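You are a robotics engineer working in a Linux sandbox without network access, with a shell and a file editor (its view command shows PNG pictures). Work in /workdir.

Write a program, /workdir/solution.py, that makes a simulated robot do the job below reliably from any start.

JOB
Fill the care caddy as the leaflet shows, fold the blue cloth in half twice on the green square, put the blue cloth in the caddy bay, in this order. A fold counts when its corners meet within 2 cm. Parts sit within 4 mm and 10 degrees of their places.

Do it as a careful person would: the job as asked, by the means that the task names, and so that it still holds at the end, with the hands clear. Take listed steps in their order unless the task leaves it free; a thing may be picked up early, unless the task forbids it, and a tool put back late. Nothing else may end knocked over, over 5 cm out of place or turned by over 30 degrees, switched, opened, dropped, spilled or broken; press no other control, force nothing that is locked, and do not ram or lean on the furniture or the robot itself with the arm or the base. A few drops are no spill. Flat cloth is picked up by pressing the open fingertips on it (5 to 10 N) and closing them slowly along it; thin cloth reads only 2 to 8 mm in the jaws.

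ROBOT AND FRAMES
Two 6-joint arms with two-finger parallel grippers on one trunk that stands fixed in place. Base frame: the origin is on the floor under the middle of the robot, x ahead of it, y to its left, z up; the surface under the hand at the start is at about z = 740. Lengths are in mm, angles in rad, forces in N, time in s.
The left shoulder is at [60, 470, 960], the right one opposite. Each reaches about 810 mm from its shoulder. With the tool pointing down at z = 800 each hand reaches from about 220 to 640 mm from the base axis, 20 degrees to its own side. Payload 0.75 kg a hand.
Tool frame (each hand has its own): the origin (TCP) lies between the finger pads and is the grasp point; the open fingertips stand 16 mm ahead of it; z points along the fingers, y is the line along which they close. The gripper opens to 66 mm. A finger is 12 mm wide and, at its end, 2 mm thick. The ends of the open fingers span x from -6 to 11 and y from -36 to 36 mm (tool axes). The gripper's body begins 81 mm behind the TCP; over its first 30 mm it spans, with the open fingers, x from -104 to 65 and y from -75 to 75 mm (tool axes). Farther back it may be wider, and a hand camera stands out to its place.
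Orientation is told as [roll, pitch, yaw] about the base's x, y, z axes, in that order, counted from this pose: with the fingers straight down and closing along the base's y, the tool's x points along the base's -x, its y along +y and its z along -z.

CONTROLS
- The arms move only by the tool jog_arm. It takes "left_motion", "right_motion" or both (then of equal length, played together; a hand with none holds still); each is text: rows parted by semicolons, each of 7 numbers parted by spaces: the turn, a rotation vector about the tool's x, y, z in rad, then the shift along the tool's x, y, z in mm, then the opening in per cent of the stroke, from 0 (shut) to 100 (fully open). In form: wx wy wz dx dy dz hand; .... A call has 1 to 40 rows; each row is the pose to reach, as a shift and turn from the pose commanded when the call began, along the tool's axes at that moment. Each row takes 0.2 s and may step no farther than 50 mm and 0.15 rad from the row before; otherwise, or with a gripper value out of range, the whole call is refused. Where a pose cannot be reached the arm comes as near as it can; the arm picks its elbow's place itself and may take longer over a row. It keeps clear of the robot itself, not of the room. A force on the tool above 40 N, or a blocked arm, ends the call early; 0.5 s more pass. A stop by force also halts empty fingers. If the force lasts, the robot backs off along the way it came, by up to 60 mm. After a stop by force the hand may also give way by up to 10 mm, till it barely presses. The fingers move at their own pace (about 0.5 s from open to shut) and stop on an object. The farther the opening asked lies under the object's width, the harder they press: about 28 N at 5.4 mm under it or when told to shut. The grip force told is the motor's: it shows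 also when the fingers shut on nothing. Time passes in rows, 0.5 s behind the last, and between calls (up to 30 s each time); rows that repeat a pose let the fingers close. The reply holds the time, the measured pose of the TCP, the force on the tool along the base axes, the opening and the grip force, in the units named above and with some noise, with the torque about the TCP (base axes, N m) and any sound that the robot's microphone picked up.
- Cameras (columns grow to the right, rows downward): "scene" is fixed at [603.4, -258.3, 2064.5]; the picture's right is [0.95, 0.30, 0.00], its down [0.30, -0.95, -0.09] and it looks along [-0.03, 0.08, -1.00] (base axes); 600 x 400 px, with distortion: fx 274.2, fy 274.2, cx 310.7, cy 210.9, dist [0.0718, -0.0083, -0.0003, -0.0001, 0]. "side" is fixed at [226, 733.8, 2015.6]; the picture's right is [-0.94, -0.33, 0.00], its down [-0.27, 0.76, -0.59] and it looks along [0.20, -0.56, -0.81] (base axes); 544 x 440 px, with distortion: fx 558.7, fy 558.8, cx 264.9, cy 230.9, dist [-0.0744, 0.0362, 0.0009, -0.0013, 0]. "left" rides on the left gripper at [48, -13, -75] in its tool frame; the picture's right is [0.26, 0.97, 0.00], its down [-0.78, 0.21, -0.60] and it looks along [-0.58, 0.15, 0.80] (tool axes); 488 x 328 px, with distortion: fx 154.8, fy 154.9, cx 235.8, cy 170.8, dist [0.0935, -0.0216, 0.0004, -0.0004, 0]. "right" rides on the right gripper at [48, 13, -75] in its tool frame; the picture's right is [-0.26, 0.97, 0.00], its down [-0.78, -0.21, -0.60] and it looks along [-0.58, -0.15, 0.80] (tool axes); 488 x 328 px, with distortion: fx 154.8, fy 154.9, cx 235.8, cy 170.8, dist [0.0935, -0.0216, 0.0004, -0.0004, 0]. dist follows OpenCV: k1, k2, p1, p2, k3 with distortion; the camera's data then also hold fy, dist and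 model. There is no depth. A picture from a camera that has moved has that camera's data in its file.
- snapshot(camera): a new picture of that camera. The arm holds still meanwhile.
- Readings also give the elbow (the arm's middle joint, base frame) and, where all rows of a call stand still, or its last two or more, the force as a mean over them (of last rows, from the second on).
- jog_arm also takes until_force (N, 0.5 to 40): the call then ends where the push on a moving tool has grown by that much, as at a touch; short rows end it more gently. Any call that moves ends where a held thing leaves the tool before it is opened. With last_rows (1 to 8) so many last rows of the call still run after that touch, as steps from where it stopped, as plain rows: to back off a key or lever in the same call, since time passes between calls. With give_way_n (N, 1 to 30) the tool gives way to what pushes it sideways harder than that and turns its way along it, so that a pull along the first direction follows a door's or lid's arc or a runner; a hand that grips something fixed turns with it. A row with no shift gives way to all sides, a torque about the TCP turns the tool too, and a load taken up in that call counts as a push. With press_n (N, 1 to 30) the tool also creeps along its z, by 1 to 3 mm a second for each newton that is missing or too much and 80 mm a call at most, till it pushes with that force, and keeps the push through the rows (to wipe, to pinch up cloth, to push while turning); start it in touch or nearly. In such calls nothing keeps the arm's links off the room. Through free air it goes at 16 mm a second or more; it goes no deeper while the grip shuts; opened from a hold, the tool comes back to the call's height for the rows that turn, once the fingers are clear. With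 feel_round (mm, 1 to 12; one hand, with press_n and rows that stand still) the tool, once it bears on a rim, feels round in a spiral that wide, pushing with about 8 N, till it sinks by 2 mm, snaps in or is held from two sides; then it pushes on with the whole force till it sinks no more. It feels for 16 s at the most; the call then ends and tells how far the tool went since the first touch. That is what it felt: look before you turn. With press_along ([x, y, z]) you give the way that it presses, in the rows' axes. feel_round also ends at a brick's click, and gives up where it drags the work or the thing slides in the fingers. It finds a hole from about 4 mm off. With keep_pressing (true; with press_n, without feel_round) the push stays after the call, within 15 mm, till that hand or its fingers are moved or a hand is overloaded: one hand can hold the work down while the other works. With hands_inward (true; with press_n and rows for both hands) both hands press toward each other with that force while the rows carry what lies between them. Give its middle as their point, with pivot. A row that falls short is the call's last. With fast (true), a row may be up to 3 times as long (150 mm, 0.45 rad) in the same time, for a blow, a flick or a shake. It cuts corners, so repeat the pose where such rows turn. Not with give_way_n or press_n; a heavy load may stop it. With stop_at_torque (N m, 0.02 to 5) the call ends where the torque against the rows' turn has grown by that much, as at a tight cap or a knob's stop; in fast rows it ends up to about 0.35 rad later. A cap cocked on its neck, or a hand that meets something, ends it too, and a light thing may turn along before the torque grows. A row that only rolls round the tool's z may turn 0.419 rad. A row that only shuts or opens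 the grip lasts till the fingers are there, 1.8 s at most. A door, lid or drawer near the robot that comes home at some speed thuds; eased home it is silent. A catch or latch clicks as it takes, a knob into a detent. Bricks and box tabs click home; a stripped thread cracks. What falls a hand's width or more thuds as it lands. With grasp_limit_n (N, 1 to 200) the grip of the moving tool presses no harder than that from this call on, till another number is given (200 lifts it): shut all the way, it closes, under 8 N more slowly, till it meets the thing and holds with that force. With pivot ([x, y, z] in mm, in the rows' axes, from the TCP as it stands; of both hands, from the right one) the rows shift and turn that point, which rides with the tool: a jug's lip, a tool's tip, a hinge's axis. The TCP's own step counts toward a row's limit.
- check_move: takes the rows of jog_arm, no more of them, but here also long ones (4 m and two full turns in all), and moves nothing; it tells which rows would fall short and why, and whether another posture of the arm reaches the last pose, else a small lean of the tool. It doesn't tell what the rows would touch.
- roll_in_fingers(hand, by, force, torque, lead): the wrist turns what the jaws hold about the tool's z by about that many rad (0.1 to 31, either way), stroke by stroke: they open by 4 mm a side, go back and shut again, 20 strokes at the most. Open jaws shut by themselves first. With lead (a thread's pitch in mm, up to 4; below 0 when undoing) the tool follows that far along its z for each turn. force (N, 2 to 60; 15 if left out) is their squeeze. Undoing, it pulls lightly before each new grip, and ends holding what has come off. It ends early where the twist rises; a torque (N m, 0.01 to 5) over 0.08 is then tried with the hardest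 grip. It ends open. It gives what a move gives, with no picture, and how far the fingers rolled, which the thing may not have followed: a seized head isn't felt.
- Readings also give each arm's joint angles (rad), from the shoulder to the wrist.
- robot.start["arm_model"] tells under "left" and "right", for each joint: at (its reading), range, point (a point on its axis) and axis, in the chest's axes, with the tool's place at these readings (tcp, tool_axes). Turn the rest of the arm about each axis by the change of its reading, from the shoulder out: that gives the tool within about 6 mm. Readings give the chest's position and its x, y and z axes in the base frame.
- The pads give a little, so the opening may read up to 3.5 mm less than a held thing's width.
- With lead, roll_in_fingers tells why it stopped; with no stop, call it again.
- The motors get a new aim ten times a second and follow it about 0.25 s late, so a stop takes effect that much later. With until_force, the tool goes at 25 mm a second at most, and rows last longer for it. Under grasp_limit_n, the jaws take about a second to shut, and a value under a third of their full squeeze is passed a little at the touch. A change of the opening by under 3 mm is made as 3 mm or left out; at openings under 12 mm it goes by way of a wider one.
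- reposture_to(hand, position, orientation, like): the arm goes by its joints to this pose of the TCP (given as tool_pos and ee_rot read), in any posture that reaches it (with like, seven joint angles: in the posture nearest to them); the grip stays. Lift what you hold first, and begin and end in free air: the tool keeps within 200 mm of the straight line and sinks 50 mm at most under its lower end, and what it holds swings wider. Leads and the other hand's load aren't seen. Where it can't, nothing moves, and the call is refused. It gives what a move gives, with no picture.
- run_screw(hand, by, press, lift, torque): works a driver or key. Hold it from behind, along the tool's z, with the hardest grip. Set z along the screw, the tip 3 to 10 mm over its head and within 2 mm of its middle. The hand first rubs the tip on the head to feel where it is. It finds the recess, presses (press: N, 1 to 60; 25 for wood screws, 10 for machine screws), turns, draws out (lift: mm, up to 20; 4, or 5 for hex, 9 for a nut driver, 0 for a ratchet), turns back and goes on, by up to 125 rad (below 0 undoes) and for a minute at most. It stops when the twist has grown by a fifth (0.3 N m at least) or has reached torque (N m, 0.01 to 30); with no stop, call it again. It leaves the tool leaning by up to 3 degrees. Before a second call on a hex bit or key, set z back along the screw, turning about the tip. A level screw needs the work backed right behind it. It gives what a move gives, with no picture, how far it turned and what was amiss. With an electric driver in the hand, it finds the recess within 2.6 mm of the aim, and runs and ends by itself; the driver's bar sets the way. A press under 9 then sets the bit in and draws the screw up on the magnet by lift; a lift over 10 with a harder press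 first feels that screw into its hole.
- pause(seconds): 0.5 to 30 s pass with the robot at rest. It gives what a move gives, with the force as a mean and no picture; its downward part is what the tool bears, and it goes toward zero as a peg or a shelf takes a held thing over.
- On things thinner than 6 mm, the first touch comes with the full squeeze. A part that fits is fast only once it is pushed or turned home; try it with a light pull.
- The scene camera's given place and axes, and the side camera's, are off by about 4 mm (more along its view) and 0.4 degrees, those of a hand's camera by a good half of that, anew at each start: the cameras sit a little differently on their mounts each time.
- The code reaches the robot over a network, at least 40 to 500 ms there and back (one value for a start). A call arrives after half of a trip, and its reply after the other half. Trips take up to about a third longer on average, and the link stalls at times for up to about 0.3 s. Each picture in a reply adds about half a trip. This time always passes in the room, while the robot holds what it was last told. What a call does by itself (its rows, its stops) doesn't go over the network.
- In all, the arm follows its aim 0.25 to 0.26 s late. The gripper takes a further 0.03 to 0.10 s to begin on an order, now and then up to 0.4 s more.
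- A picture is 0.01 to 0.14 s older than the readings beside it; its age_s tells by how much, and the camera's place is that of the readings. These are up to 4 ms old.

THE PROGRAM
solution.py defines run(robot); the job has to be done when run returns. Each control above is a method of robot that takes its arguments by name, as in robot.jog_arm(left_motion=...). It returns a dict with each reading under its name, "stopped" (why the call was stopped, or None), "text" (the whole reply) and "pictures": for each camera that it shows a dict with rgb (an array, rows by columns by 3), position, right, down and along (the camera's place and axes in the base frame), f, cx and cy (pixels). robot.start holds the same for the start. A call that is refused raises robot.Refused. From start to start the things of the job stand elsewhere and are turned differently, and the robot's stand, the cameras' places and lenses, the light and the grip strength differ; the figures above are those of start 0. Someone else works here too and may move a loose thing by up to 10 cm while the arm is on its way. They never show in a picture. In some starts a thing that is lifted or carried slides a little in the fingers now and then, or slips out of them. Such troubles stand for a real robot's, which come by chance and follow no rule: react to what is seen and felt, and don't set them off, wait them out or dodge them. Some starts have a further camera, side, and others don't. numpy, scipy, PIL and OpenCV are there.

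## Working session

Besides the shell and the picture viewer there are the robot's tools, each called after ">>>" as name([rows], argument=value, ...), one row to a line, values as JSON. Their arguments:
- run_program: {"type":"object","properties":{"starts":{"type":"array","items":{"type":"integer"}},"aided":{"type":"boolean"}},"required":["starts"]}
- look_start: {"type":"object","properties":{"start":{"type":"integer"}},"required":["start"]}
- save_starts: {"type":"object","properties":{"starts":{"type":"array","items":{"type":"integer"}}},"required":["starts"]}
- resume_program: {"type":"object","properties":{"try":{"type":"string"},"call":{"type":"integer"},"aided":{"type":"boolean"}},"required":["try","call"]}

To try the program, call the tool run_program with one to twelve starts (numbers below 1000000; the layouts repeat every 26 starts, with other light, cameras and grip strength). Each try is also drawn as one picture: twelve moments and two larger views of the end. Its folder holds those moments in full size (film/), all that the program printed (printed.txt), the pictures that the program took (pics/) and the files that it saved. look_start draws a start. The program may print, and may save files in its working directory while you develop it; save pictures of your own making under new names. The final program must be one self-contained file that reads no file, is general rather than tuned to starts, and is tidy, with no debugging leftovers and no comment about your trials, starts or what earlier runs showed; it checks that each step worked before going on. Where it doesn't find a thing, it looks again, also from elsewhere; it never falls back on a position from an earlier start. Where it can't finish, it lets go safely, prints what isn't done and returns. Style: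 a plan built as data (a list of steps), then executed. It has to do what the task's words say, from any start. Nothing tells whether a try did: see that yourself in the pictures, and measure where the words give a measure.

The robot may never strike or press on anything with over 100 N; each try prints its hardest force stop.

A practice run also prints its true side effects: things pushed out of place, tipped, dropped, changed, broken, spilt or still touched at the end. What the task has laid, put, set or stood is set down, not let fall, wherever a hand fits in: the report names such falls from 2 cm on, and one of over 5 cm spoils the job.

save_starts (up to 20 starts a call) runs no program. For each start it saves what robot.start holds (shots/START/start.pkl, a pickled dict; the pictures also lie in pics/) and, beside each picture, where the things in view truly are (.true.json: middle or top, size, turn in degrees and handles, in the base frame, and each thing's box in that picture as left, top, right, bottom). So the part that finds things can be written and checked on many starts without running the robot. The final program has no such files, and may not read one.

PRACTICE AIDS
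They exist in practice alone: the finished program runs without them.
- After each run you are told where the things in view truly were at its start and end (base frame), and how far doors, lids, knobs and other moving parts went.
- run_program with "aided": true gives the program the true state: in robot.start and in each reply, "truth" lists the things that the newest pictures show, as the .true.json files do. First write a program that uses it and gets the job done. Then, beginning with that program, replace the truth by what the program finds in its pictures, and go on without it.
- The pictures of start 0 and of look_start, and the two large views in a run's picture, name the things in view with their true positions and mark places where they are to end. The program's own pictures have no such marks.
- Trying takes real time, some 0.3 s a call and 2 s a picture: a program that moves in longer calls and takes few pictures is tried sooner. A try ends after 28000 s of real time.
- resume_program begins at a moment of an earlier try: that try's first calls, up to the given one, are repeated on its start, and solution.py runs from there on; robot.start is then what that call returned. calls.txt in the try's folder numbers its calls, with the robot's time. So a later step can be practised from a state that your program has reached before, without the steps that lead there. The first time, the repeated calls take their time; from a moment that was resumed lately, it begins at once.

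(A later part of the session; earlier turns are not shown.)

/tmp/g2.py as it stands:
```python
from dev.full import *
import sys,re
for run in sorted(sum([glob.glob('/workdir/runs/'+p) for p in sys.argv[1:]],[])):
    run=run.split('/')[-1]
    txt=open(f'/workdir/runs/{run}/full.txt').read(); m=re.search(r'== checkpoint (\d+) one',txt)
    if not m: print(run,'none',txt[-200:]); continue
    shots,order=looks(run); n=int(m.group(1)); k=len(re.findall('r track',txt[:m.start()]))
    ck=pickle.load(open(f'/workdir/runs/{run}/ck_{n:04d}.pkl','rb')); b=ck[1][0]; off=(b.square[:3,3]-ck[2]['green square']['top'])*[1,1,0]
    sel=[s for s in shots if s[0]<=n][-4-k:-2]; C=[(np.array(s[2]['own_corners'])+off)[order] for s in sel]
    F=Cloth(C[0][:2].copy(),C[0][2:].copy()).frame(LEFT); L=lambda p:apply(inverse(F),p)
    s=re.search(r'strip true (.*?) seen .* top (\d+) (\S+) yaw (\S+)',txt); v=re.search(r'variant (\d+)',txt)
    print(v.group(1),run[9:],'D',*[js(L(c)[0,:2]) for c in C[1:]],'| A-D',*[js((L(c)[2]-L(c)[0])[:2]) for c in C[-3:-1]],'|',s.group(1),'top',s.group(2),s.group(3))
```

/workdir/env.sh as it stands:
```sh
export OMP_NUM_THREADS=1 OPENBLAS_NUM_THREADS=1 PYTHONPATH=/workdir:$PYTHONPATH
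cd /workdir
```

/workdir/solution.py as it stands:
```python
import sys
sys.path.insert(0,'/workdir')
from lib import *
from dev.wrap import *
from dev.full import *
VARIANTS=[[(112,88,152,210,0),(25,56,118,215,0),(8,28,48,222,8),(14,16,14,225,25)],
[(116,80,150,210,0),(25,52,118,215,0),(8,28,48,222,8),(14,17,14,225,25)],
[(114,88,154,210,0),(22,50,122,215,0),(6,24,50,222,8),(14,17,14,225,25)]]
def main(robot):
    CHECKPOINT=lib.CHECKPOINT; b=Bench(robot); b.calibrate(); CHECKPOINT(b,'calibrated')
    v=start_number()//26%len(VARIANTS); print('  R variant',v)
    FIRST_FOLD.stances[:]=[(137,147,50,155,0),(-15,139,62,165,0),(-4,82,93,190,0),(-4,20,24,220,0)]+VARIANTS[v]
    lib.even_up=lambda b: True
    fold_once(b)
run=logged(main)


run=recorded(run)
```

>>> run_program(starts=[863,865,866,882,889,891,892,908,915,917,918,934], aided=true)

```text
start 863: the program ran to its end; ended at 216 s after 83 calls; force stops 0; side effects: none; picture: runs/115_start863/film.png
truly, at the start (base frame, mm): grease tub middle [310.0, 216.0, 764.0], turned 100.0 degrees; oil bottle middle [394.0, -87.0, 785.0], turned 147.0 degrees; red nozzle brush middle [308.0, -87.0, 793.0], turned -75.0 degrees; yellow nozzle brush middle [391.0, -194.0, 793.0], turned -64.0 degrees; purple nozzle brush middle [361.0, 33.0, 793.0], turned -57.0 degrees; grease tub lid middle [294.0, 75.0, 746.0], turned 90.0 degrees; oil bottle cap middle [338.0, -228.0, 749.0], turned 133.0 degrees; blue cloth middle [576.0, -182.0, 741.0], its own corners [[425.0, -46.0, 751.0], [438.0, -324.0, 741.0], [720.0, -314.0, 741.0], [704.0, -33.0, 743.0]], 100% lying open; green square top [577.0, -565.0, 740.0], turned 90.0 degrees; caddy bay top [512.0, 50.0, 744.0], turned 90.0 degrees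; care caddy middle [512.0, 105.0, 750.0], turned -90.0 degrees
truly, at the end (base frame, mm): grease tub middle [310.0, 216.0, 764.0], turned 100.0 degrees; oil bottle middle [394.0, -87.0, 785.0], turned 147.0 degrees; red nozzle brush middle [308.0, -87.0, 793.0], turned -75.0 degrees; yellow nozzle brush middle [391.0, -194.0, 793.0], turned -64.0 degrees; purple nozzle brush middle [361.0, 33.0, 793.0], turned -57.0 degrees; grease tub lid middle [294.0, 75.0, 746.0], turned 90.0 degrees; oil bottle cap middle [338.0, -228.0, 749.0], turned 133.0 degrees; blue cloth middle [404.0, -458.0, 744.0], its own corners [[349.0, -314.0, 741.0], [346.0, -595.0, 741.0], [317.0, -581.0, 741.0], [332.0, -327.0, 741.0]], 57% lying open; green square top [577.0, -565.0, 740.0], turned 90.0 degrees; caddy bay top [512.0, 50.0, 744.0], turned 90.0 degrees; seal tin middle [472.0, 667.0, 750.0], turned -78.0 degrees; fuse carton middle [562.0, 663.0, 750.0], turned -96.0 degrees; white spares box right front ear middle [480.0, 770.0, 741.0], turned to -0.0 degrees (shut 90.0, open 0.0); folded orange t-shirt middle [498.0, -1029.0, 749.0], turned -91.0 degrees; folded orange t-shirt middle [481.0, -1034.0, 769.0], turned -89.0 degrees; care caddy middle [512.0, 105.0, 750.0], turned -90.0 degrees
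truly, parts that move: white spares box right front ear turns from 90 (shut) to 0 (open) degrees: -0 at the start, -0 to -0 on the way, -0 at the end

start 865: the program ran to its end; ended at 219 s after 91 calls; force stops 0; side effects: none; picture: runs/115_start865/film.png
truly, at the start (base frame, mm): grease tub middle [356.0, 228.0, 764.0], turned 39.0 degrees; oil bottle middle [407.0, 60.0, 785.0], turned 23.0 degrees; red nozzle brush middle [392.0, -102.0, 793.0], turned -92.0 degrees; yellow nozzle brush middle [427.0, -226.0, 793.0], turned -94.0 degrees; purple nozzle brush middle [388.0, -36.0, 793.0], turned -79.0 degrees; grease tub lid middle [385.0, 130.0, 746.0], turned -162.0 degrees; oil bottle cap middle [409.0, -152.0, 749.0], turned 113.0 degrees; blue cloth middle [618.0, -195.0, 741.0], its own corners [[468.0, -53.0, 741.0], [476.0, -334.0, 741.0], [759.0, -332.0, 741.0], [752.0, -51.0, 743.0]], 100% lying open; green square top [627.0, -565.0, 740.0], turned 90.0 degrees; caddy bay top [562.0, 50.0, 744.0], turned 90.0 degrees; care caddy middle [562.0, 105.0, 750.0], turned -90.0 degrees
truly, at the end (base frame, mm): grease tub middle [356.0, 228.0, 764.0], turned 39.0 degrees; oil bottle middle [407.0, 60.0, 785.0], turned 23.0 degrees; red nozzle brush middle [392.0, -102.0, 793.0], turned -92.0 degrees; yellow nozzle brush middle [427.0, -226.0, 793.0], turned -94.0 degrees; purple nozzle brush middle [388.0, -36.0, 793.0], turned -79.0 degrees; grease tub lid middle [385.0, 130.0, 746.0], turned -162.0 degrees; oil bottle cap middle [409.0, -152.0, 749.0], turned 113.0 degrees; blue cloth middle [416.0, -484.0, 744.0], its own corners [[355.0, -335.0, 741.0], [350.0, -617.0, 741.0], [353.0, -625.0, 741.0], [358.0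, -349.0, 743.0]], 53% lying open; green square top [627.0, -565.0, 740.0], turned 90.0 degrees; caddy bay top [562.0, 50.0, 744.0], turned 90.0 degrees; seal tin middle [522.0, 667.0, 750.0], turned -78.0 degrees; fuse carton middle [612.0, 663.0, 750.0], turned -96.0 degrees; folded orange t-shirt middle [548.0, -1029.0, 749.0], turned -91.0 degrees; folded orange t-shirt middle [531.0, -1034.0, 769.0], turned -89.0 degrees; white spares box right front ear middle [530.0, 770.0, 741.0], turned to -0.0 degrees (shut 90.0, open 0.0)
truly, parts that move: white spares box right front ear turns from 90 (shut) to 0 (open) degrees: -0 at the start, -0 to -0 on the way, -0 at the end

start 866: the program ran to its end; ended at 221 s after 92 calls; force stops 0; side effects: none; picture: runs/115_start866/film.png
truly, at the start (base frame, mm): grease tub middle [379.0, 282.0, 764.0], turned 115.0 degrees; oil bottle middle [372.0, -158.0, 785.0], turned 141.0 degrees; red nozzle brush middle [346.0, 0.0, 793.0], turned -84.0 degrees; yellow nozzle brush middle [412.0, -78.0, 793.0], turned -108.0 degrees; purple nozzle brush middle [459.0, -55.0, 793.0], turned -61.0 degrees; grease tub lid middle [375.0, 120.0, 746.0], turned 73.0 degrees; oil bottle cap middle [383.0, 200.0, 749.0], turned 123.0 degrees; blue cloth middle [621.0, -150.0, 741.0], its own corners [[481.0, 1.0, 741.0], [470.0, -280.0, 741.0], [753.0, -296.0, 741.0], [764.0, -15.0, 743.0]], 100% lying open; green square top [627.0, -515.0, 740.0], turned 90.0 degrees; caddy bay top [562.0, 100.0, 744.0], turned 90.0 degrees; care caddy middle [562.0, 155.0, 750.0], turned -90.0 degrees
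truly, at the end (base frame, mm): grease tub middle [379.0, 282.0, 764.0], turned 115.0 degrees; oil bottle middle [372.0, -158.0, 785.0], turned 141.0 degrees; red nozzle brush middle [346.0, 0.0, 793.0], turned -84.0 degrees; yellow nozzle brush middle [412.0, -78.0, 793.0], turned -108.0 degrees; purple nozzle brush middle [459.0, -55.0, 793.0], turned -61.0 degrees; grease tub lid middle [375.0, 120.0, 746.0], turned 73.0 degrees; oil bottle cap middle [383.0, 200.0, 749.0], turned 123.0 degrees; blue cloth middle [410.0, -488.0, 745.0], its own corners [[349.0, -342.0, 741.0], [350.0, -624.0, 741.0], [347.0, -621.0, 742.0], [324.0, -373.0, 741.0]], 51% lying open; green square top [627.0, -515.0, 740.0], turned 90.0 degrees; caddy bay top [562.0, 100.0, 744.0], turned 90.0 degrees; folded orange t-shirt middle [548.0, -979.0, 749.0], turned -91.0 degrees; folded orange t-shirt middle [531.0, -984.0, 769.0], turned -89.0 degrees; seal tin middle [522.0, 717.0, 750.0], turned -78.0 degrees; care caddy middle [562.0, 155.0, 750.0], turned -90.0 degrees; fuse carton middle [612.0, 713.0, 750.0], turned -96.0 degrees

start 882: the program ran to its end; ended at 227 s after 82 calls; force stops 0; side effects: none; picture: runs/115_start882/film.png
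truly, at the start (base frame, mm): grease tub middle [373.0, 199.0, 764.0], turned 75.0 degrees; oil bottle middle [365.0, 24.0, 785.0], turned -178.0 degrees; red nozzle brush middle [331.0, -69.0, 793.0], turned -57.0 degrees; yellow nozzle brush middle [345.0, -159.0, 793.0], turned -97.0 degrees; purple nozzle brush middle [284.0, -88.0, 793.0], turned -58.0 degrees; grease tub lid middle [318.0, 100.0, 746.0], turned 104.0 degrees; oil bottle cap middle [329.0, -208.0, 749.0], turned 140.0 degrees; blue cloth middle [506.0, -219.0, 741.0], its own corners [[357.0, -76.0, 741.0], [363.0, -357.0, 741.0], [646.0, -356.0, 741.0], [641.0, -76.0, 743.0]], 100% lying open; green square top [577.0, -565.0, 740.0], turned 90.0 degrees; caddy bay top [512.0, 50.0, 744.0], turned 90.0 degrees; care caddy middle [512.0, 105.0, 750.0], turned -90.0 degrees
truly, at the end (base frame, mm): grease tub middle [373.0, 199.0, 764.0], turned 75.0 degrees; oil bottle middle [365.0, 24.0, 785.0], turned -178.0 degrees; red nozzle brush middle [331.0, -69.0, 793.0], turned -57.0 degrees; yellow nozzle brush middle [345.0, -159.0, 793.0], turned -97.0 degrees; purple nozzle brush middle [284.0, -88.0, 793.0], turned -58.0 degrees; grease tub lid middle [318.0, 100.0, 746.0], turned 104.0 degrees; oil bottle cap middle [329.0, -205.0, 749.0], turned 98.0 degrees; blue cloth middle [404.0, -445.0, 742.0], its own corners [[319.0, -306.0, 741.0], [339.0, -586.0, 741.0], [355.0, -589.0, 743.0], [336.0, -311.0, 745.0]], 54% lying open; green square top [577.0, -565.0, 740.0], turned 90.0 degrees; caddy bay top [512.0, 50.0, 744.0], turned 90.0 degrees; white spares box right front ear middle [480.0, 770.0, 741.0], turned to -0.0 degrees (shut 90.0, open 0.0); folded orange t-shirt middle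 [498.0, -1029.0, 749.0], turned -91.0 degrees; care caddy middle [512.0, 105.0, 750.0], turned -90.0 degrees; folded orange t-shirt middle [481.0, -1034.0, 769.0], turned -89.0 degrees
truly, parts that move: white spares box right front ear turns from 90 (shut) to 0 (open) degrees: -0 at the start, -0 to -0 on the way, -0 at the end

start 889: the program ran to its end; ended at 228 s after 84 calls; force stops 0; side effects: none; picture: runs/115_start889/film.png
truly, at the start (base frame, mm): grease tub middle [310.0, 216.0, 764.0], turned 100.0 degrees; oil bottle middle [394.0, -87.0, 785.0], turned 147.0 degrees; red nozzle brush middle [308.0, -87.0, 793.0], turned -75.0 degrees; yellow nozzle brush middle [391.0, -194.0, 793.0], turned -64.0 degrees; purple nozzle brush middle [361.0, 33.0, 793.0], turned -57.0 degrees; grease tub lid middle [294.0, 75.0, 746.0], turned 90.0 degrees; oil bottle cap middle [338.0, -228.0, 749.0], turned 133.0 degrees; blue cloth middle [576.0, -182.0, 741.0], its own corners [[425.0, -46.0, 751.0], [438.0, -324.0, 741.0], [720.0, -314.0, 741.0], [704.0, -33.0, 743.0]], 100% lying open; green square top [577.0, -565.0, 740.0], turned 90.0 degrees; caddy bay top [512.0, 50.0, 744.0], turned 90.0 degrees; care caddy middle [512.0, 105.0, 750.0], turned -90.0 degrees
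truly, at the end (base frame, mm): grease tub middle [310.0, 216.0, 764.0], turned 100.0 degrees; oil bottle middle [394.0, -87.0, 785.0], turned 147.0 degrees; red nozzle brush middle [308.0, -87.0, 793.0], turned -75.0 degrees; yellow nozzle brush middle [391.0, -194.0, 793.0], turned -64.0 degrees; purple nozzle brush middle [361.0, 33.0, 793.0], turned -57.0 degrees; grease tub lid middle [294.0, 75.0, 746.0], turned 90.0 degrees; oil bottle cap middle [338.0, -228.0, 749.0], turned 133.0 degrees; blue cloth middle [413.0, -459.0, 744.0], its own corners [[345.0, -315.0, 741.0], [348.0, -596.0, 741.0], [347.0, -592.0, 742.0], [363.0, -323.0, 743.0]], 51% lying open; green square top [577.0, -565.0, 740.0], turned 90.0 degrees; caddy bay top [512.0, 50.0, 744.0], turned 90.0 degrees; seal tin middle [472.0, 667.0, 750.0], turned -78.0 degrees; fuse carton middle [562.0, 663.0, 750.0], turned -96.0 degrees; white spares box right front ear middle [480.0, 770.0, 741.0], turned to -0.0 degrees (shut 90.0, open 0.0); folded orange t-shirt middle [498.0, -1029.0, 749.0], turned -91.0 degrees; folded orange t-shirt middle [481.0, -1034.0, 769.0], turned -89.0 degrees; filter cartridge middle [652.0, 668.0, 750.0], turned -90.0 degrees
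truly, parts that move: white spares box right front ear turns from 90 (shut) to 0 (open) degrees: -0 at the start, -0 to -0 on the way, -0 at the end

start 891: the program ran to its end; ended at 256 s after 91 calls; force stops 0; side effects: none; picture: runs/115_start891/film.png
truly, at the start (base frame, mm): grease tub middle [356.0, 228.0, 764.0], turned 39.0 degrees; oil bottle middle [407.0, 60.0, 785.0], turned 23.0 degrees; red nozzle brush middle [392.0, -102.0, 793.0], turned -92.0 degrees; yellow nozzle brush middle [427.0, -226.0, 793.0], turned -94.0 degrees; purple nozzle brush middle [388.0, -36.0, 793.0], turned -79.0 degrees; grease tub lid middle [385.0, 130.0, 746.0], turned -162.0 degrees; oil bottle cap middle [409.0, -152.0, 749.0], turned 113.0 degrees; blue cloth middle [618.0, -195.0, 741.0], its own corners [[468.0, -53.0, 741.0], [476.0, -334.0, 741.0], [759.0, -332.0, 741.0], [752.0, -51.0, 743.0]], 100% lying open; green square top [627.0, -565.0, 740.0], turned 90.0 degrees; caddy bay top [562.0, 50.0, 744.0], turned 90.0 degrees; care caddy middle [562.0, 105.0, 750.0], turned -90.0 degrees
truly, at the end (base frame, mm): grease tub middle [356.0, 228.0, 764.0], turned 39.0 degrees; oil bottle middle [407.0, 60.0, 785.0], turned 23.0 degrees; red nozzle brush middle [392.0, -102.0, 793.0], turned -92.0 degrees; yellow nozzle brush middle [427.0, -226.0, 793.0], turned -94.0 degrees; purple nozzle brush middle [388.0, -36.0, 793.0], turned -79.0 degrees; grease tub lid middle [385.0, 130.0, 746.0], turned -162.0 degrees; oil bottle cap middle [409.0, -152.0, 749.0], turned 113.0 degrees; blue cloth middle [410.0, -479.0, 746.0], its own corners [[349.0, -334.0, 741.0], [348.0, -616.0, 741.0], [345.0, -611.0, 742.0], [362.0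, -341.0, 743.0]], 50% lying open; green square top [627.0, -565.0, 740.0], turned 90.0 degrees; caddy bay top [562.0, 50.0, 744.0], turned 90.0 degrees; folded orange t-shirt middle [548.0, -1029.0, 749.0], turned -91.0 degrees; folded orange t-shirt middle [531.0, -1034.0, 769.0], turned -89.0 degrees
truly, parts that move: white spares box right front ear turns from 90 (shut) to 0 (open) degrees: -0 at the start, -0 to -0 on the way, -0 at the end

start 892: the program ran to its end; ended at 210 s after 79 calls; force stops 0; side effects: none; picture: runs/115_start892/film.png
truly, at the start (base frame, mm): grease tub middle [379.0, 282.0, 764.0], turned 115.0 degrees; oil bottle middle [372.0, -158.0, 785.0], turned 141.0 degrees; red nozzle brush middle [346.0, 0.0, 793.0], turned -84.0 degrees; yellow nozzle brush middle [412.0, -78.0, 793.0], turned -108.0 degrees; purple nozzle brush middle [459.0, -55.0, 793.0], turned -61.0 degrees; grease tub lid middle [375.0, 120.0, 746.0], turned 73.0 degrees; oil bottle cap middle [383.0, 200.0, 749.0], turned 123.0 degrees; blue cloth middle [621.0, -150.0, 741.0], its own corners [[481.0, 2.0, 741.0], [470.0, -280.0, 741.0], [753.0, -295.0, 741.0], [764.0, -15.0, 743.0]], 100% lying open; green square top [627.0, -515.0, 740.0], turned 90.0 degrees; caddy bay top [562.0, 100.0, 744.0], turned 90.0 degrees; care caddy middle [562.0, 155.0, 750.0], turned -90.0 degrees
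truly, at the end (base frame, mm): grease tub middle [379.0, 282.0, 764.0], turned 115.0 degrees; oil bottle middle [372.0, -158.0, 785.0], turned 141.0 degrees; red nozzle brush middle [346.0, 0.0, 793.0], turned -84.0 degrees; yellow nozzle brush middle [412.0, -78.0, 793.0], turned -108.0 degrees; purple nozzle brush middle [459.0, -55.0, 793.0], turned -61.0 degrees; grease tub lid middle [375.0, 120.0, 746.0], turned 73.0 degrees; oil bottle cap middle [383.0, 200.0, 749.0], turned 123.0 degrees; blue cloth middle [414.0, -487.0, 746.0], its own corners [[355.0, -341.0, 741.0], [352.0, -623.0, 741.0], [349.0, -610.0, 743.0], [325.0, -372.0, 741.0]], 51% lying open; green square top [627.0, -515.0, 740.0], turned 90.0 degrees; caddy bay top [562.0, 100.0, 744.0], turned 90.0 degrees; seal tin middle [522.0, 718.0, 750.0], turned -78.0 degrees; folded orange t-shirt middle [548.0, -979.0, 749.0], turned -91.0 degrees; folded orange t-shirt middle [531.0, -984.0, 769.0], turned -89.0 degrees; care caddy middle [562.0, 155.0, 750.0], turned -90.0 degrees; fuse carton middle [612.0, 713.0, 750.0], turned -96.0 degrees

start 908: the program ran to its end; ended at 197 s after 81 calls; force stops 0; side effects: none; picture: runs/115_start908/film.png
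truly, at the start (base frame, mm): grease tub middle [373.0, 199.0, 764.0], turned 75.0 degrees; oil bottle middle [365.0, 24.0, 785.0], turned -178.0 degrees; red nozzle brush middle [331.0, -69.0, 793.0], turned -57.0 degrees; yellow nozzle brush middle [345.0, -159.0, 793.0], turned -97.0 degrees; purple nozzle brush middle [284.0, -88.0, 793.0], turned -58.0 degrees; grease tub lid middle [318.0, 100.0, 746.0], turned 104.0 degrees; oil bottle cap middle [329.0, -208.0, 749.0], turned 140.0 degrees; blue cloth middle [506.0, -219.0, 741.0], its own corners [[357.0, -76.0, 741.0], [363.0, -357.0, 741.0], [646.0, -356.0, 741.0], [641.0, -76.0, 743.0]], 100% lying open; green square top [577.0, -565.0, 740.0], turned 90.0 degrees; caddy bay top [512.0, 50.0, 744.0], turned 90.0 degrees; care caddy middle [512.0, 105.0, 750.0], turned -90.0 degrees; caddy leaflet middle [747.0, 32.0, 873.0], turned -91.0 degrees
truly, at the end (base frame, mm): grease tub middle [373.0, 199.0, 764.0], turned 75.0 degrees; oil bottle middle [365.0, 24.0, 785.0], turned -178.0 degrees; red nozzle brush middle [331.0, -69.0, 793.0], turned -57.0 degrees; yellow nozzle brush middle [345.0, -159.0, 793.0], turned -97.0 degrees; purple nozzle brush middle [284.0, -88.0, 793.0], turned -58.0 degrees; grease tub lid middle [318.0, 100.0, 746.0], turned 104.0 degrees; oil bottle cap middle [329.0, -205.0, 749.0], turned 98.0 degrees; blue cloth middle [379.0, -431.0, 743.0], its own corners [[265.0, -316.0, 741.0], [347.0, -586.0, 741.0], [356.0, -574.0, 743.0], [291.0, -311.0, 742.0]], 55% lying open; green square top [577.0, -565.0, 740.0], turned 90.0 degrees; caddy bay top [512.0, 50.0, 744.0], turned 90.0 degrees; white spares box right front ear middle [479.0, 771.0, 741.0], turned to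 -0.0 degrees (shut 90.0, open 0.0); folded orange t-shirt middle [498.0, -1029.0, 749.0], turned -91.0 degrees; folded orange t-shirt middle [481.0, -1034.0, 769.0], turned -89.0 degrees; care caddy middle [512.0, 105.0, 750.0], turned -90.0 degrees
truly, parts that move: white spares box right front ear turns from 90 (shut) to 0 (open) degrees: -0 at the start, -0 to -0 on the way, -0 at the end

start 915: the program ran to its end; ended at 209 s after 85 calls; force stops 0; side effects: none; picture: runs/115_start915/film.png
truly, at the start (base frame, mm): grease tub middle [309.0, 216.0, 764.0], turned 100.0 degrees; oil bottle middle [394.0, -87.0, 785.0], turned 147.0 degrees; red nozzle brush middle [308.0, -86.0, 793.0], turned -75.0 degrees; yellow nozzle brush middle [391.0, -194.0, 793.0], turned -64.0 degrees; purple nozzle brush middle [361.0, 33.0, 793.0], turned -57.0 degrees; grease tub lid middle [294.0, 75.0, 746.0], turned 90.0 degrees; oil bottle cap middle [338.0, -228.0, 749.0], turned 133.0 degrees; blue cloth middle [576.0, -181.0, 741.0], its own corners [[425.0, -46.0, 751.0], [438.0, -324.0, 741.0], [721.0, -313.0, 741.0], [704.0, -33.0, 743.0]], 100% lying open; green square top [577.0, -565.0, 740.0], turned 90.0 degrees; caddy bay top [512.0, 50.0, 744.0], turned 90.0 degrees; care caddy middle [512.0, 105.0, 750.0], turned -90.0 degrees
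truly, at the end (base frame, mm): grease tub middle [309.0, 216.0, 764.0], turned 100.0 degrees; oil bottle middle [394.0, -87.0, 785.0], turned 147.0 degrees; red nozzle brush middle [308.0, -86.0, 793.0], turned -75.0 degrees; yellow nozzle brush middle [391.0, -194.0, 793.0], turned -64.0 degrees; purple nozzle brush middle [361.0, 33.0, 793.0], turned -57.0 degrees; grease tub lid middle [294.0, 75.0, 746.0], turned 90.0 degrees; oil bottle cap middle [338.0, -228.0, 749.0], turned 133.0 degrees; blue cloth middle [399.0, -433.0, 742.0], its own corners [[309.0, -301.0, 741.0], [348.0, -580.0, 741.0], [348.0, -575.0, 743.0], [328.0, -297.0, 742.0]], 54% lying open; green square top [577.0, -565.0, 740.0], turned 90.0 degrees; caddy bay top [512.0, 50.0, 744.0], turned 90.0 degrees; seal tin middle [472.0, 668.0, 750.0], turned -78.0 degrees; folded orange t-shirt middle [498.0, -1029.0, 749.0], turned -91.0 degrees; filter cartridge middle [652.0, 668.0, 750.0], turned -90.0 degrees; care caddy middle [512.0, 105.0, 750.0], turned -90.0 degrees; folded orange t-shirt middle [481.0, -1034.0, 769.0], turned -89.0 degrees
truly, parts that move: white spares box right front ear turns from 90 (shut) to 0 (open) degrees: -0 at the start, -0 to -0 on the way, -0 at the end

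start 917: the program ran to its end; ended at 230 s after 92 calls; force stops 0; side effects: none; picture: runs/115_start917/film.png
truly, at the start (base frame, mm): grease tub middle [356.0, 228.0, 764.0], turned 39.0 degrees; oil bottle middle [407.0, 60.0, 785.0], turned 23.0 degrees; red nozzle brush middle [392.0, -102.0, 793.0], turned -92.0 degrees; yellow nozzle brush middle [427.0, -226.0, 793.0], turned -94.0 degrees; purple nozzle brush middle [388.0, -36.0, 793.0], turned -79.0 degrees; grease tub lid middle [385.0, 130.0, 746.0], turned -162.0 degrees; oil bottle cap middle [409.0, -152.0, 749.0], turned 113.0 degrees; blue cloth middle [618.0, -195.0, 741.0], its own corners [[468.0, -53.0, 741.0], [476.0, -334.0, 741.0], [759.0, -332.0, 741.0], [752.0, -51.0, 743.0]], 100% lying open; green square top [627.0, -565.0, 740.0], turned 90.0 degrees; caddy bay top [562.0, 50.0, 744.0], turned 90.0 degrees; care caddy middle [562.0, 105.0, 750.0], turned -90.0 degrees
truly, at the end (base frame, mm): grease tub middle [356.0, 228.0, 764.0], turned 39.0 degrees; oil bottle middle [407.0, 60.0, 785.0], turned 23.0 degrees; red nozzle brush middle [392.0, -102.0, 793.0], turned -92.0 degrees; yellow nozzle brush middle [427.0, -226.0, 793.0], turned -94.0 degrees; purple nozzle brush middle [388.0, -36.0, 793.0], turned -79.0 degrees; grease tub lid middle [385.0, 130.0, 746.0], turned -162.0 degrees; oil bottle cap middle [409.0, -152.0, 749.0], turned 113.0 degrees; blue cloth middle [408.0, -461.0, 747.0], its own corners [[324.0, -327.0, 741.0], [352.0, -608.0, 741.0], [364.0, -595.0, 743.0], [345.0, -325.0, 744.0]], 48% lying open; green square top [627.0, -565.0, 740.0], turned 90.0 degrees; caddy bay top [562.0, 50.0, 744.0], turned 90.0 degrees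; seal tin middle [522.0, 667.0, 750.0], turned -78.0 degrees; fuse carton middle [612.0, 663.0, 750.0], turned -96.0 degrees; white spares box right front ear middle [530.0, 770.0, 741.0], turned to -0.0 degrees (shut 90.0, open 0.0); folded orange t-shirt middle [548.0, -1029.0, 749.0], turned -91.0 degrees; folded orange t-shirt middle [531.0, -1034.0, 769.0], turned -89.0 degrees
truly, parts that move: white spares box right front ear turns from 90 (shut) to 0 (open) degrees: -0 at the start, -0 to -0 on the way, -0 at the end

start 918: the program ran to its end; ended at 213 s after 79 calls; force stops 0; side effects: none; picture: runs/115_start918/film.png
truly, at the start (base frame, mm): grease tub middle [379.0, 282.0, 764.0], turned 115.0 degrees; oil bottle middle [372.0, -158.0, 785.0], turned 141.0 degrees; red nozzle brush middle [346.0, 0.0, 793.0], turned -84.0 degrees; yellow nozzle brush middle [412.0, -78.0, 793.0], turned -108.0 degrees; purple nozzle brush middle [459.0, -55.0, 793.0], turned -61.0 degrees; grease tub lid middle [375.0, 120.0, 746.0], turned 73.0 degrees; oil bottle cap middle [383.0, 200.0, 749.0], turned 123.0 degrees; blue cloth middle [621.0, -150.0, 741.0], its own corners [[481.0, 1.0, 741.0], [470.0, -280.0, 741.0], [753.0, -296.0, 741.0], [764.0, -15.0, 743.0]], 100% lying open; green square top [627.0, -515.0, 740.0], turned 90.0 degrees; caddy bay top [562.0, 100.0, 744.0], turned 90.0 degrees; care caddy middle [562.0, 155.0, 750.0], turned -90.0 degrees
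truly, at the end (base frame, mm): grease tub middle [379.0, 282.0, 764.0], turned 115.0 degrees; oil bottle middle [372.0, -158.0, 785.0], turned 141.0 degrees; red nozzle brush middle [346.0, 0.0, 793.0], turned -84.0 degrees; yellow nozzle brush middle [412.0, -78.0, 793.0], turned -108.0 degrees; purple nozzle brush middle [459.0, -55.0, 793.0], turned -61.0 degrees; grease tub lid middle [375.0, 120.0, 746.0], turned 73.0 degrees; oil bottle cap middle [383.0, 200.0, 749.0], turned 123.0 degrees; blue cloth middle [422.0, -479.0, 743.0], its own corners [[350.0, -334.0, 741.0], [352.0, -616.0, 741.0], [358.0, -616.0, 743.0], [357.0, -342.0, 744.0]], 54% lying open; green square top [627.0, -515.0, 740.0], turned 90.0 degrees; caddy bay top [562.0, 100.0, 744.0], turned 90.0 degrees; seal tin middle [522.0, 717.0, 750.0], turned -78.0 degrees; folded orange t-shirt middle [548.0, -979.0, 749.0], turned -91.0 degrees; folded orange t-shirt middle [531.0, -984.0, 769.0], turned -89.0 degrees; care caddy middle [562.0, 155.0, 750.0], turned -90.0 degrees; fuse carton middle [612.0, 713.0, 750.0], turned -96.0 degrees

start 934: the program ran to its end; ended at 206 s after 83 calls; force stops 0; side effects: none; picture: runs/115_start934/film.png
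truly, at the start (base frame, mm): grease tub middle [373.0, 199.0, 764.0], turned 75.0 degrees; oil bottle middle [365.0, 24.0, 785.0], turned -178.0 degrees; red nozzle brush middle [331.0, -69.0, 793.0], turned -57.0 degrees; yellow nozzle brush middle [345.0, -159.0, 793.0], turned -97.0 degrees; purple nozzle brush middle [284.0, -88.0, 793.0], turned -58.0 degrees; grease tub lid middle [318.0, 100.0, 746.0], turned 104.0 degrees; oil bottle cap middle [329.0, -208.0, 749.0], turned 140.0 degrees; blue cloth middle [506.0, -219.0, 741.0], its own corners [[357.0, -76.0, 741.0], [363.0, -357.0, 741.0], [646.0, -356.0, 741.0], [641.0, -76.0, 743.0]], 100% lying open; green square top [577.0, -565.0, 740.0], turned 90.0 degrees; caddy bay top [512.0, 50.0, 744.0], turned 90.0 degrees; care caddy middle [512.0, 105.0, 750.0], turned -90.0 degrees
truly, at the end (base frame, mm): grease tub middle [373.0, 199.0, 764.0], turned 75.0 degrees; oil bottle middle [365.0, 24.0, 785.0], turned -178.0 degrees; red nozzle brush middle [331.0, -69.0, 793.0], turned -57.0 degrees; yellow nozzle brush middle [345.0, -159.0, 793.0], turned -97.0 degrees; purple nozzle brush middle [284.0, -88.0, 793.0], turned -58.0 degrees; grease tub lid middle [318.0, 100.0, 746.0], turned 104.0 degrees; oil bottle cap middle [329.0, -208.0, 749.0], turned 105.0 degrees; blue cloth middle [380.0, -433.0, 742.0], its own corners [[266.0, -319.0, 741.0], [351.0, -587.0, 741.0], [353.0, -576.0, 743.0], [289.0, -312.0, 742.0]], 54% lying open; green square top [577.0, -565.0, 740.0], turned 90.0 degrees; caddy bay top [512.0, 50.0, 744.0], turned 90.0 degrees; seal tin middle [472.0, 668.0, 750.0], turned -78.0 degrees; fuse carton middle [562.0, 663.0, 750.0], turned -96.0 degrees; folded orange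 t-shirt middle [498.0, -1029.0, 749.0], turned -91.0 degrees; folded orange t-shirt middle [481.0, -1034.0, 769.0], turned -89.0 degrees; filter cartridge middle [652.0, 668.0, 750.0], turned -90.0 degrees; care caddy middle [512.0, 105.0, 750.0], turned -90.0 degrees
truly, parts that move: white spares box right front ear turns from 90 (shut) to 0 (open) degrees: -0 at the start, -0 to -0 on the way, -0 at the end
```

```bash
cd /workdir; . ./env.sh; python /tmp/g2.py '115_*' | sort; python /tmp/g2.py '114_*' | sort; python /tmp/g2.py '111_*' | sort
```

```text
0 863 D [8,-5] [7,-5] [7,-6] [7,-6] [7,-6] | A-D [12,24] [15,9] | A [-17,13] B [-29,14] top 27 [123,125,126,128,131,121,98]
0 865 D [14,-12] [13,-12] [13,-13] [15,-18] [15,-18] | A-D [3,33] [5,22] | A [3,14] B [3,-8] top 25 [126,129,132,136,137,142,141]
0 866 D [8,-6] [8,-6] [8,-6] [9,-8] [9,-8] | A-D [10,23] [12,10] | A [-25,31] B [-3,3] top 30 [124,128,126,126,128,134,138]
0 882 D [8,-9] [1,-12] [-6,-11] [-7,-13] [-7,-15] | A-D [15,29] [23,14] | A [17,6] B [16,-4] top 21 [146,147,147,148,148,146,147]
1 889 D [7,-6] [4,-8] [4,-8] [4,-8] [4,-8] | A-D [9,29] [10,16] | A [18,8] B [-1,4] top 29 [124,128,134,138,138,126,100]
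1 891 D [10,-7] [6,-10] [6,-11] [6,-13] [5,-13] | A-D [11,21] [13,9] | A [13,7] B [-3,5] top 34 [120,122,124,122,128,134,136]
1 892 D [8,-6] [6,-8] [6,-8] [7,-9] [7,-9] | A-D [10,21] [12,8] | A [-30,31] B [-3,13] top 37 [124,127,127,128,129,134,137]
1 908 D [4,-12] [-15,-15] [-33,-12] [-46,-10] [-59,-7] | A-D [39,20] [37,3] | A [26,3] B [12,9] top 17 [135,138,141,148,150,148,151]
2 915 D [3,-5] [-10,-12] [-24,-13] [-28,-16] [-33,-19] | A-D [35,16] [33,2] | A [19,-1] B [1,5] top 17 [140,143,143,143,141,108,81]
2 917 D [9,-10] [-12,-17] [-16,-21] [-17,-22] [-19,-24] | A-D [24,26] [24,13] | A [21,0] B [13,12] top 36 [126,125,126,127,131,140,145]
2 918 D [8,-7] [3,-9] [1,-9] [1,-9] [1,-9] | A-D [5,27] [11,16] | A [7,8] B [6,0] top 17 [142,144,144,144,142,143,139]
2 934 D [4,-9] [-20,-13] [-39,-9] [-52,-6] [-61,-4] | A-D [39,16] [33,3] | A [24,0] B [5,10] top 18 [140,141,145,150,152,150,151]
0 785 D [5,-4] [5,-4] [5,-5] [5,-5] [5,-5] | A-D [10,30] [14,16] | A [3,10] B [-1,-3] top 20 [134,131,134,134,123,92,72]
0 787 D [10,-7] [10,-8] [10,-8] [10,-9] [10,-9] | A-D [8,30] [9,16] | A [20,12] B [-3,-2] top 39 [108,112,125,132,135,136,139]
0 788 D [8,-6] [7,-6] [7,-6] [8,-8] [8,-8] | A-D [9,27] [11,14] | A [-8,15] B [-2,-2] top 27 [125,128,125,130,133,138,141]
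0 804 D [8,-6] [7,-6] [7,-7] [8,-8] [8,-8] | A-D [9,27] [12,13] | A [0,9] B [-2,-2] top 19 [135,133,133,134,134,136,137]
1 811 D [5,-7] [-7,-14] [-8,-15] [-8,-15] [-8,-15] | A-D [21,25] [20,11] | A [4,7] B [73,7] top 24 [139,134,133,130,129,114,85]
1 813 D [7,-11] [5,-12] [5,-12] [4,-11] [4,-11] | A-D [2,36] [6,20] | A [2,13] B [20,-10] top 20 [143,143,145,146,148,144,145]
1 814 D [2,-7] [1,-8] [0,-8] [-3,-8] [-3,-8] | A-D [0,37] [7,22] | A [1,16] B [23,-13] top 20 [140,141,143,144,146,141,145]
1 830 D [-3,-7] [-23,-15] [-34,-21] [-41,-29] [-50,-37] | A-D [31,31] [26,15] | A [16,10] B [38,-7] top 27 [140,140,140,140,140,137,139]
2 837 D [0,-14] [-12,-18] [-24,-21] [-27,-27] [-29,-34] | A-D [31,28] [30,14] | A [16,5] B [16,-5] top 19 [140,142,141,144,145,118,92]
2 839 D [8,-9] [8,-10] [7,-10] [8,-10] [7,-10] | A-D [2,36] [4,21] | A [-8,13] B [0,-11] top 18 [129,130,130,132,133,135,139]
2 840 D [9,-6] [8,-6] [8,-6] [8,-6] [8,-7] | A-D [8,29] [11,13] | A [9,14] B [-1,3] top 35 [116,120,124,126,130,136,136]
2 856 D [8,-8] [8,-9] [8,-9] [8,-9] [8,-9] | A-D [10,25] [13,11] | A [8,13] B [-2,8] top 37 [119,125,127,130,134,139,139]
0 551 D [10,-5] [9,-5] [9,-6] [7,-7] [7,-7] | A-D [14,31] [10,17] | A [11,13] B [-3,-12] top 45 [74,105,123,128,128,123,103]
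0 553 D [17,-8] [18,-8] [17,-8] [17,-10] [17,-10] | A-D [17,26] [10,15] | A [6,10] B [-9,-9] top 38 [66,103,121,124,126,123,127]
0 554 D [9,-10] [9,-10] [8,-10] [2,-13] [2,-13] | A-D [14,32] [12,22] | A [11,11] B [3,-8] top 36 [71,122,119,126,130,133,130]
0 570 D [12,-7] [10,-8] [3,-8] [-5,-11] [-6,-18] | A-D [20,29] [25,16] | A [13,5] B [4,-2] top 18 [144,146,146,142,141,140,135]
1 577 D [8,-8] [8,-8] [8,-8] [1,-10] [1,-10] | A-D [19,25] [20,15] | A [18,9] B [2,-3] top 42 [100,122,122,130,132,114,86]
1 579 D [10,-7] [9,-7] [9,-7] [8,-9] [7,-9] | A-D [14,29] [8,20] | A [-3,10] B [-2,-9] top 18 [133,131,132,132,133,135,138]
1 580 D [0,-10] [-4,-13] [-17,-14] [-23,-22] [-32,-30] | A-D [26,36] [28,23] | A [19,10] B [21,-5] top 21 [140,140,140,143,143,142,146]
1 596 D [4,-7] [4,-7] [0,-9] [-10,-10] [-13,-15] | A-D [18,29] [20,14] | A [11,2] B [4,-1] top 18 [144,145,144,143,142,142,137]
2 603 D [10,-6] [10,-7] [8,-7] [-6,-6] [-8,-7] | A-D [12,32] [16,16] | A [11,3] B [0,2] top 18 [139,140,140,140,139,123,98]
2 605 D [11,-7] [11,-7] [11,-7] [1,-7] [1,-7] | A-D [10,33] [10,17] | A [2,8] B [0,-1] top 19 [131,130,133,134,133,138,137]
2 606 D [9,-12] [9,-13] [9,-13] [9,-13] [9,-13] | A-D [9,35] [3,23] | A [-1,11] B [0,0] top 27 [124,124,123,124,126,133,135]
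2 622 D [11,-8] [10,-8] [1,-8] [-16,-6] [-26,-6] | A-D [19,32] [30,12] | A [21,-1] B [0,8] top 18 [138,142,144,147,147,147,143]
```

```bash
cd /workdir; ls runs/111_start603; for n in 110 111 112 113; do d=$(ls -d runs/${n}_* | head -1); echo == $n; grep -h -A3 '^VARIANTS' $d/solution.py 2>/dev/null| head -5; grep -h 'FIRST_FOLD' $d/solution.py; done; . ./env.sh; python /tmp/g2.py '112_*' | sort; python /tmp/g2.py '113_*' | sort
```

```text
calls.txt
ck_0038.pkl
ck_0097.pkl
film
film.png
full.txt
log.pkl
looks.pkl
order.pkl
pics
printed.txt
solution.py
== 110
VARIANTS=[(13,(3,-7)),(17,(5,-10))]
def main(robot):
    CHECKPOINT=lib.CHECKPOINT; b=Bench(robot); b.calibrate(); CHECKPOINT(b,'calibrated')
    v=start_number()//26%len(VARIANTS); print('  R variant',v)
    FIRST_FOLD.aside,(dx,dy)=VARIANTS[v]
        s=FIRST_FOLD.stances[k]; FIRST_FOLD.stances[k]=(s[0]+dx,s[1]+dy,*s[2:])
== 111
VARIANTS=[[(137,171,50,155,0),(-14,168,84,165,0),(2,102,122,190,0),(6,20,24,220,0),(118,130,162,210,0)],
          [(137,150,50,155,0),(-14,138,66,165,0),(-4,80,100,190,0),(0,20,24,220,0),(108,92,148,210,0)],
          [(137,171,50,155,0),(-30,168,84,165,0),(-8,102,122,190,0),(-4,20,24,220,0),(112,88,152,210,0)]]
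def main(robot):
    FIRST_FOLD.stances[:5]=VARIANTS[v]
== 112
VARIANTS=[(100,84,152,210,0),(88,78,150,210,0),(102,72,136,210,0)]
def main(robot):
    CHECKPOINT=lib.CHECKPOINT; b=Bench(robot); b.calibrate(); CHECKPOINT(b,'calibrated')
    v=start_number()//26%len(VARIANTS); print('  R variant',v)
    FIRST_FOLD.stances[4]=VARIANTS[v]
== 113
VARIANTS=[[(25,58,118,215,0),(8,32,48,222,8)],[(2,58,118,215,0),(-8,32,48,222,8)],[(35,42,80,220,0),(17,29,42,222,8)]]
def main(robot):
    CHECKPOINT=lib.CHECKPOINT; b=Bench(robot); b.calibrate(); CHECKPOINT(b,'calibrated')
    v=start_number()//26%len(VARIANTS); print('  R variant',v)
    FIRST_FOLD.stances[4:7]=[(126,93,148,210,0)]+VARIANTS[v]
0 629 D [8,-13] [9,-14] [8,-17] [7,-21] [7,-22] | A-D [22,24] [15,13] | A [6,15] B [-18,-2] top 32 [89,93,104,106,111,117,105]
0 631 D [7,-7] [7,-8] [0,-8] [-15,-6] [-20,-7] | A-D [17,30] [23,12] | A [17,0] B [1,5] top 17 [138,142,143,143,142,145,140]
0 632 D [8,-5] [8,-6] [2,-7] [-17,-6] [-23,-6] | A-D [16,30] [28,11] | A [20,0] B [0,7] top 17 [137,141,143,144,142,144,140]
0 648 D [8,-6] [7,-7] [6,-8] [7,-9] [7,-9] | A-D [23,20] [14,9] | A [-15,22] B [-1,16] top 36 [127,126,127,122,125,130,132]
1 655 D [9,-5] [9,-5] [5,-6] [-10,-5] [-14,-7] | A-D [17,29] [25,10] | A [17,-2] B [-2,5] top 18 [138,142,142,142,140,110,78]
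1 657 D [12,-11] [12,-11] [11,-11] [8,-13] [9,-13] | A-D [20,22] [15,13] | A [9,6] B [-13,4] top 30 [103,108,109,118,127,128,131]
1 658 D [11,-7] [10,-7] [10,-7] [11,-7] [11,-7] | A-D [15,24] [12,12] | A [-4,11] B [-23,7] top 28 [125,127,127,128,130,126,123]
1 674 D [7,-14] [6,-14] [1,-16] [-3,-21] [-3,-21] | A-D [25,25] [22,13] | A [6,20] B [0,9] top 42 [68,85,105,128,137,138,135]
2 681 D [12,-4] [12,-4] [13,-4] [11,-7] [11,-7] | A-D [16,27] [12,17] | A [12,10] B [-11,-5] top 33 [68,78,92,106,121,119,97]
2 683 D [6,-12] [5,-14] [-7,-16] [-20,-21] [-31,-27] | A-D [23,36] [32,21] | A [32,13] B [27,5] top 37 [84,105,124,142,151,148,155]
2 684 D [10,-7] [9,-7] [9,-7] [8,-7] [8,-7] | A-D [10,34] [4,21] | A [1,14] B [10,-7] top 17 [141,142,143,144,144,145,140]
2 700 D [6,-1] [6,-1] [6,-2] [5,-3] [5,-3] | A-D [18,26] [13,14] | A [19,-1] B [-29,12] top 31 [88,93,107,116,126,123,119]
0 707 D [8,-5] [4,-8] [3,-8] [-4,-8] [-4,-8] | A-D [10,30] [16,15] | A [6,6] B [0,6] top 18 [133,133,136,134,131,97,76]
0 709 D [12,-8] [12,-8] [12,-8] [12,-8] [12,-8] | A-D [11,24] [14,9] | A [16,5] B [-31,9] top 35 [72,85,101,112,123,124,119]
0 710 D [9,-8] [7,-9] [7,-10] [6,-10] [5,-10] | A-D [3,38] [7,24] | A [6,9] B [0,3] top 18 [141,141,142,142,140,140,138]
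0 726 D [11,-7] [11,-8] [11,-8] [11,-8] [11,-8] | A-D [7,30] [10,15] | A [13,11] B [-8,0] top 33 [119,123,126,124,126,128,130]
1 733 D [10,-6] [10,-12] [10,-12] [10,-12] [10,-12] | A-D [-8,34] [11,18] | A [9,13] B [-22,-5] top 38 [69,78,91,104,116,113,90]
1 735 D [13,-8] [-11,-14] [-15,-15] [-22,-14] [-25,-16] | A-D [9,31] [28,11] | A [16,1] B [-1,4] top 18 [141,144,143,141,139,137,135]
1 736 D [10,-6] [0,-9] [0,-9] [-1,-9] [-1,-9] | A-D [-3,31] [18,18] | A [7,9] B [5,-4] top 18 [142,141,141,140,138,139,135]
1 752 D [11,-7] [-3,-11] [-5,-12] [-4,-13] [-4,-14] | A-D [8,24] [25,8] | A [11,-1] B [-3,6] top 28 [140,131,127,125,126,130,133]
2 759 D [11,-6] [11,-6] [11,-6] [10,-11] [10,-11] | A-D [20,26] [12,18] | A [8,11] B [-12,-10] top 32 [82,90,94,106,121,120,100]
2 761 D [6,-7] [6,-7] [-1,-8] [-18,-8] [-28,-7] | A-D [20,33] [28,16] | A [25,1] B [1,10] top 17 [135,137,137,142,142,142,138]
2 762 D [9,-7] [7,-7] [0,-7] [-3,-7] [-3,-7] | A-D [21,29] [20,17] | A [10,24] B [3,15] top 28 [135,138,139,142,145,140,135]
2 778 D [2,-13] [2,-14] [-5,-14] [-11,-19] [-10,-18] | A-D [19,30] [17,21] | A [6,13] B [9,-8] top 30 [133,126,121,126,131,133,128]
```

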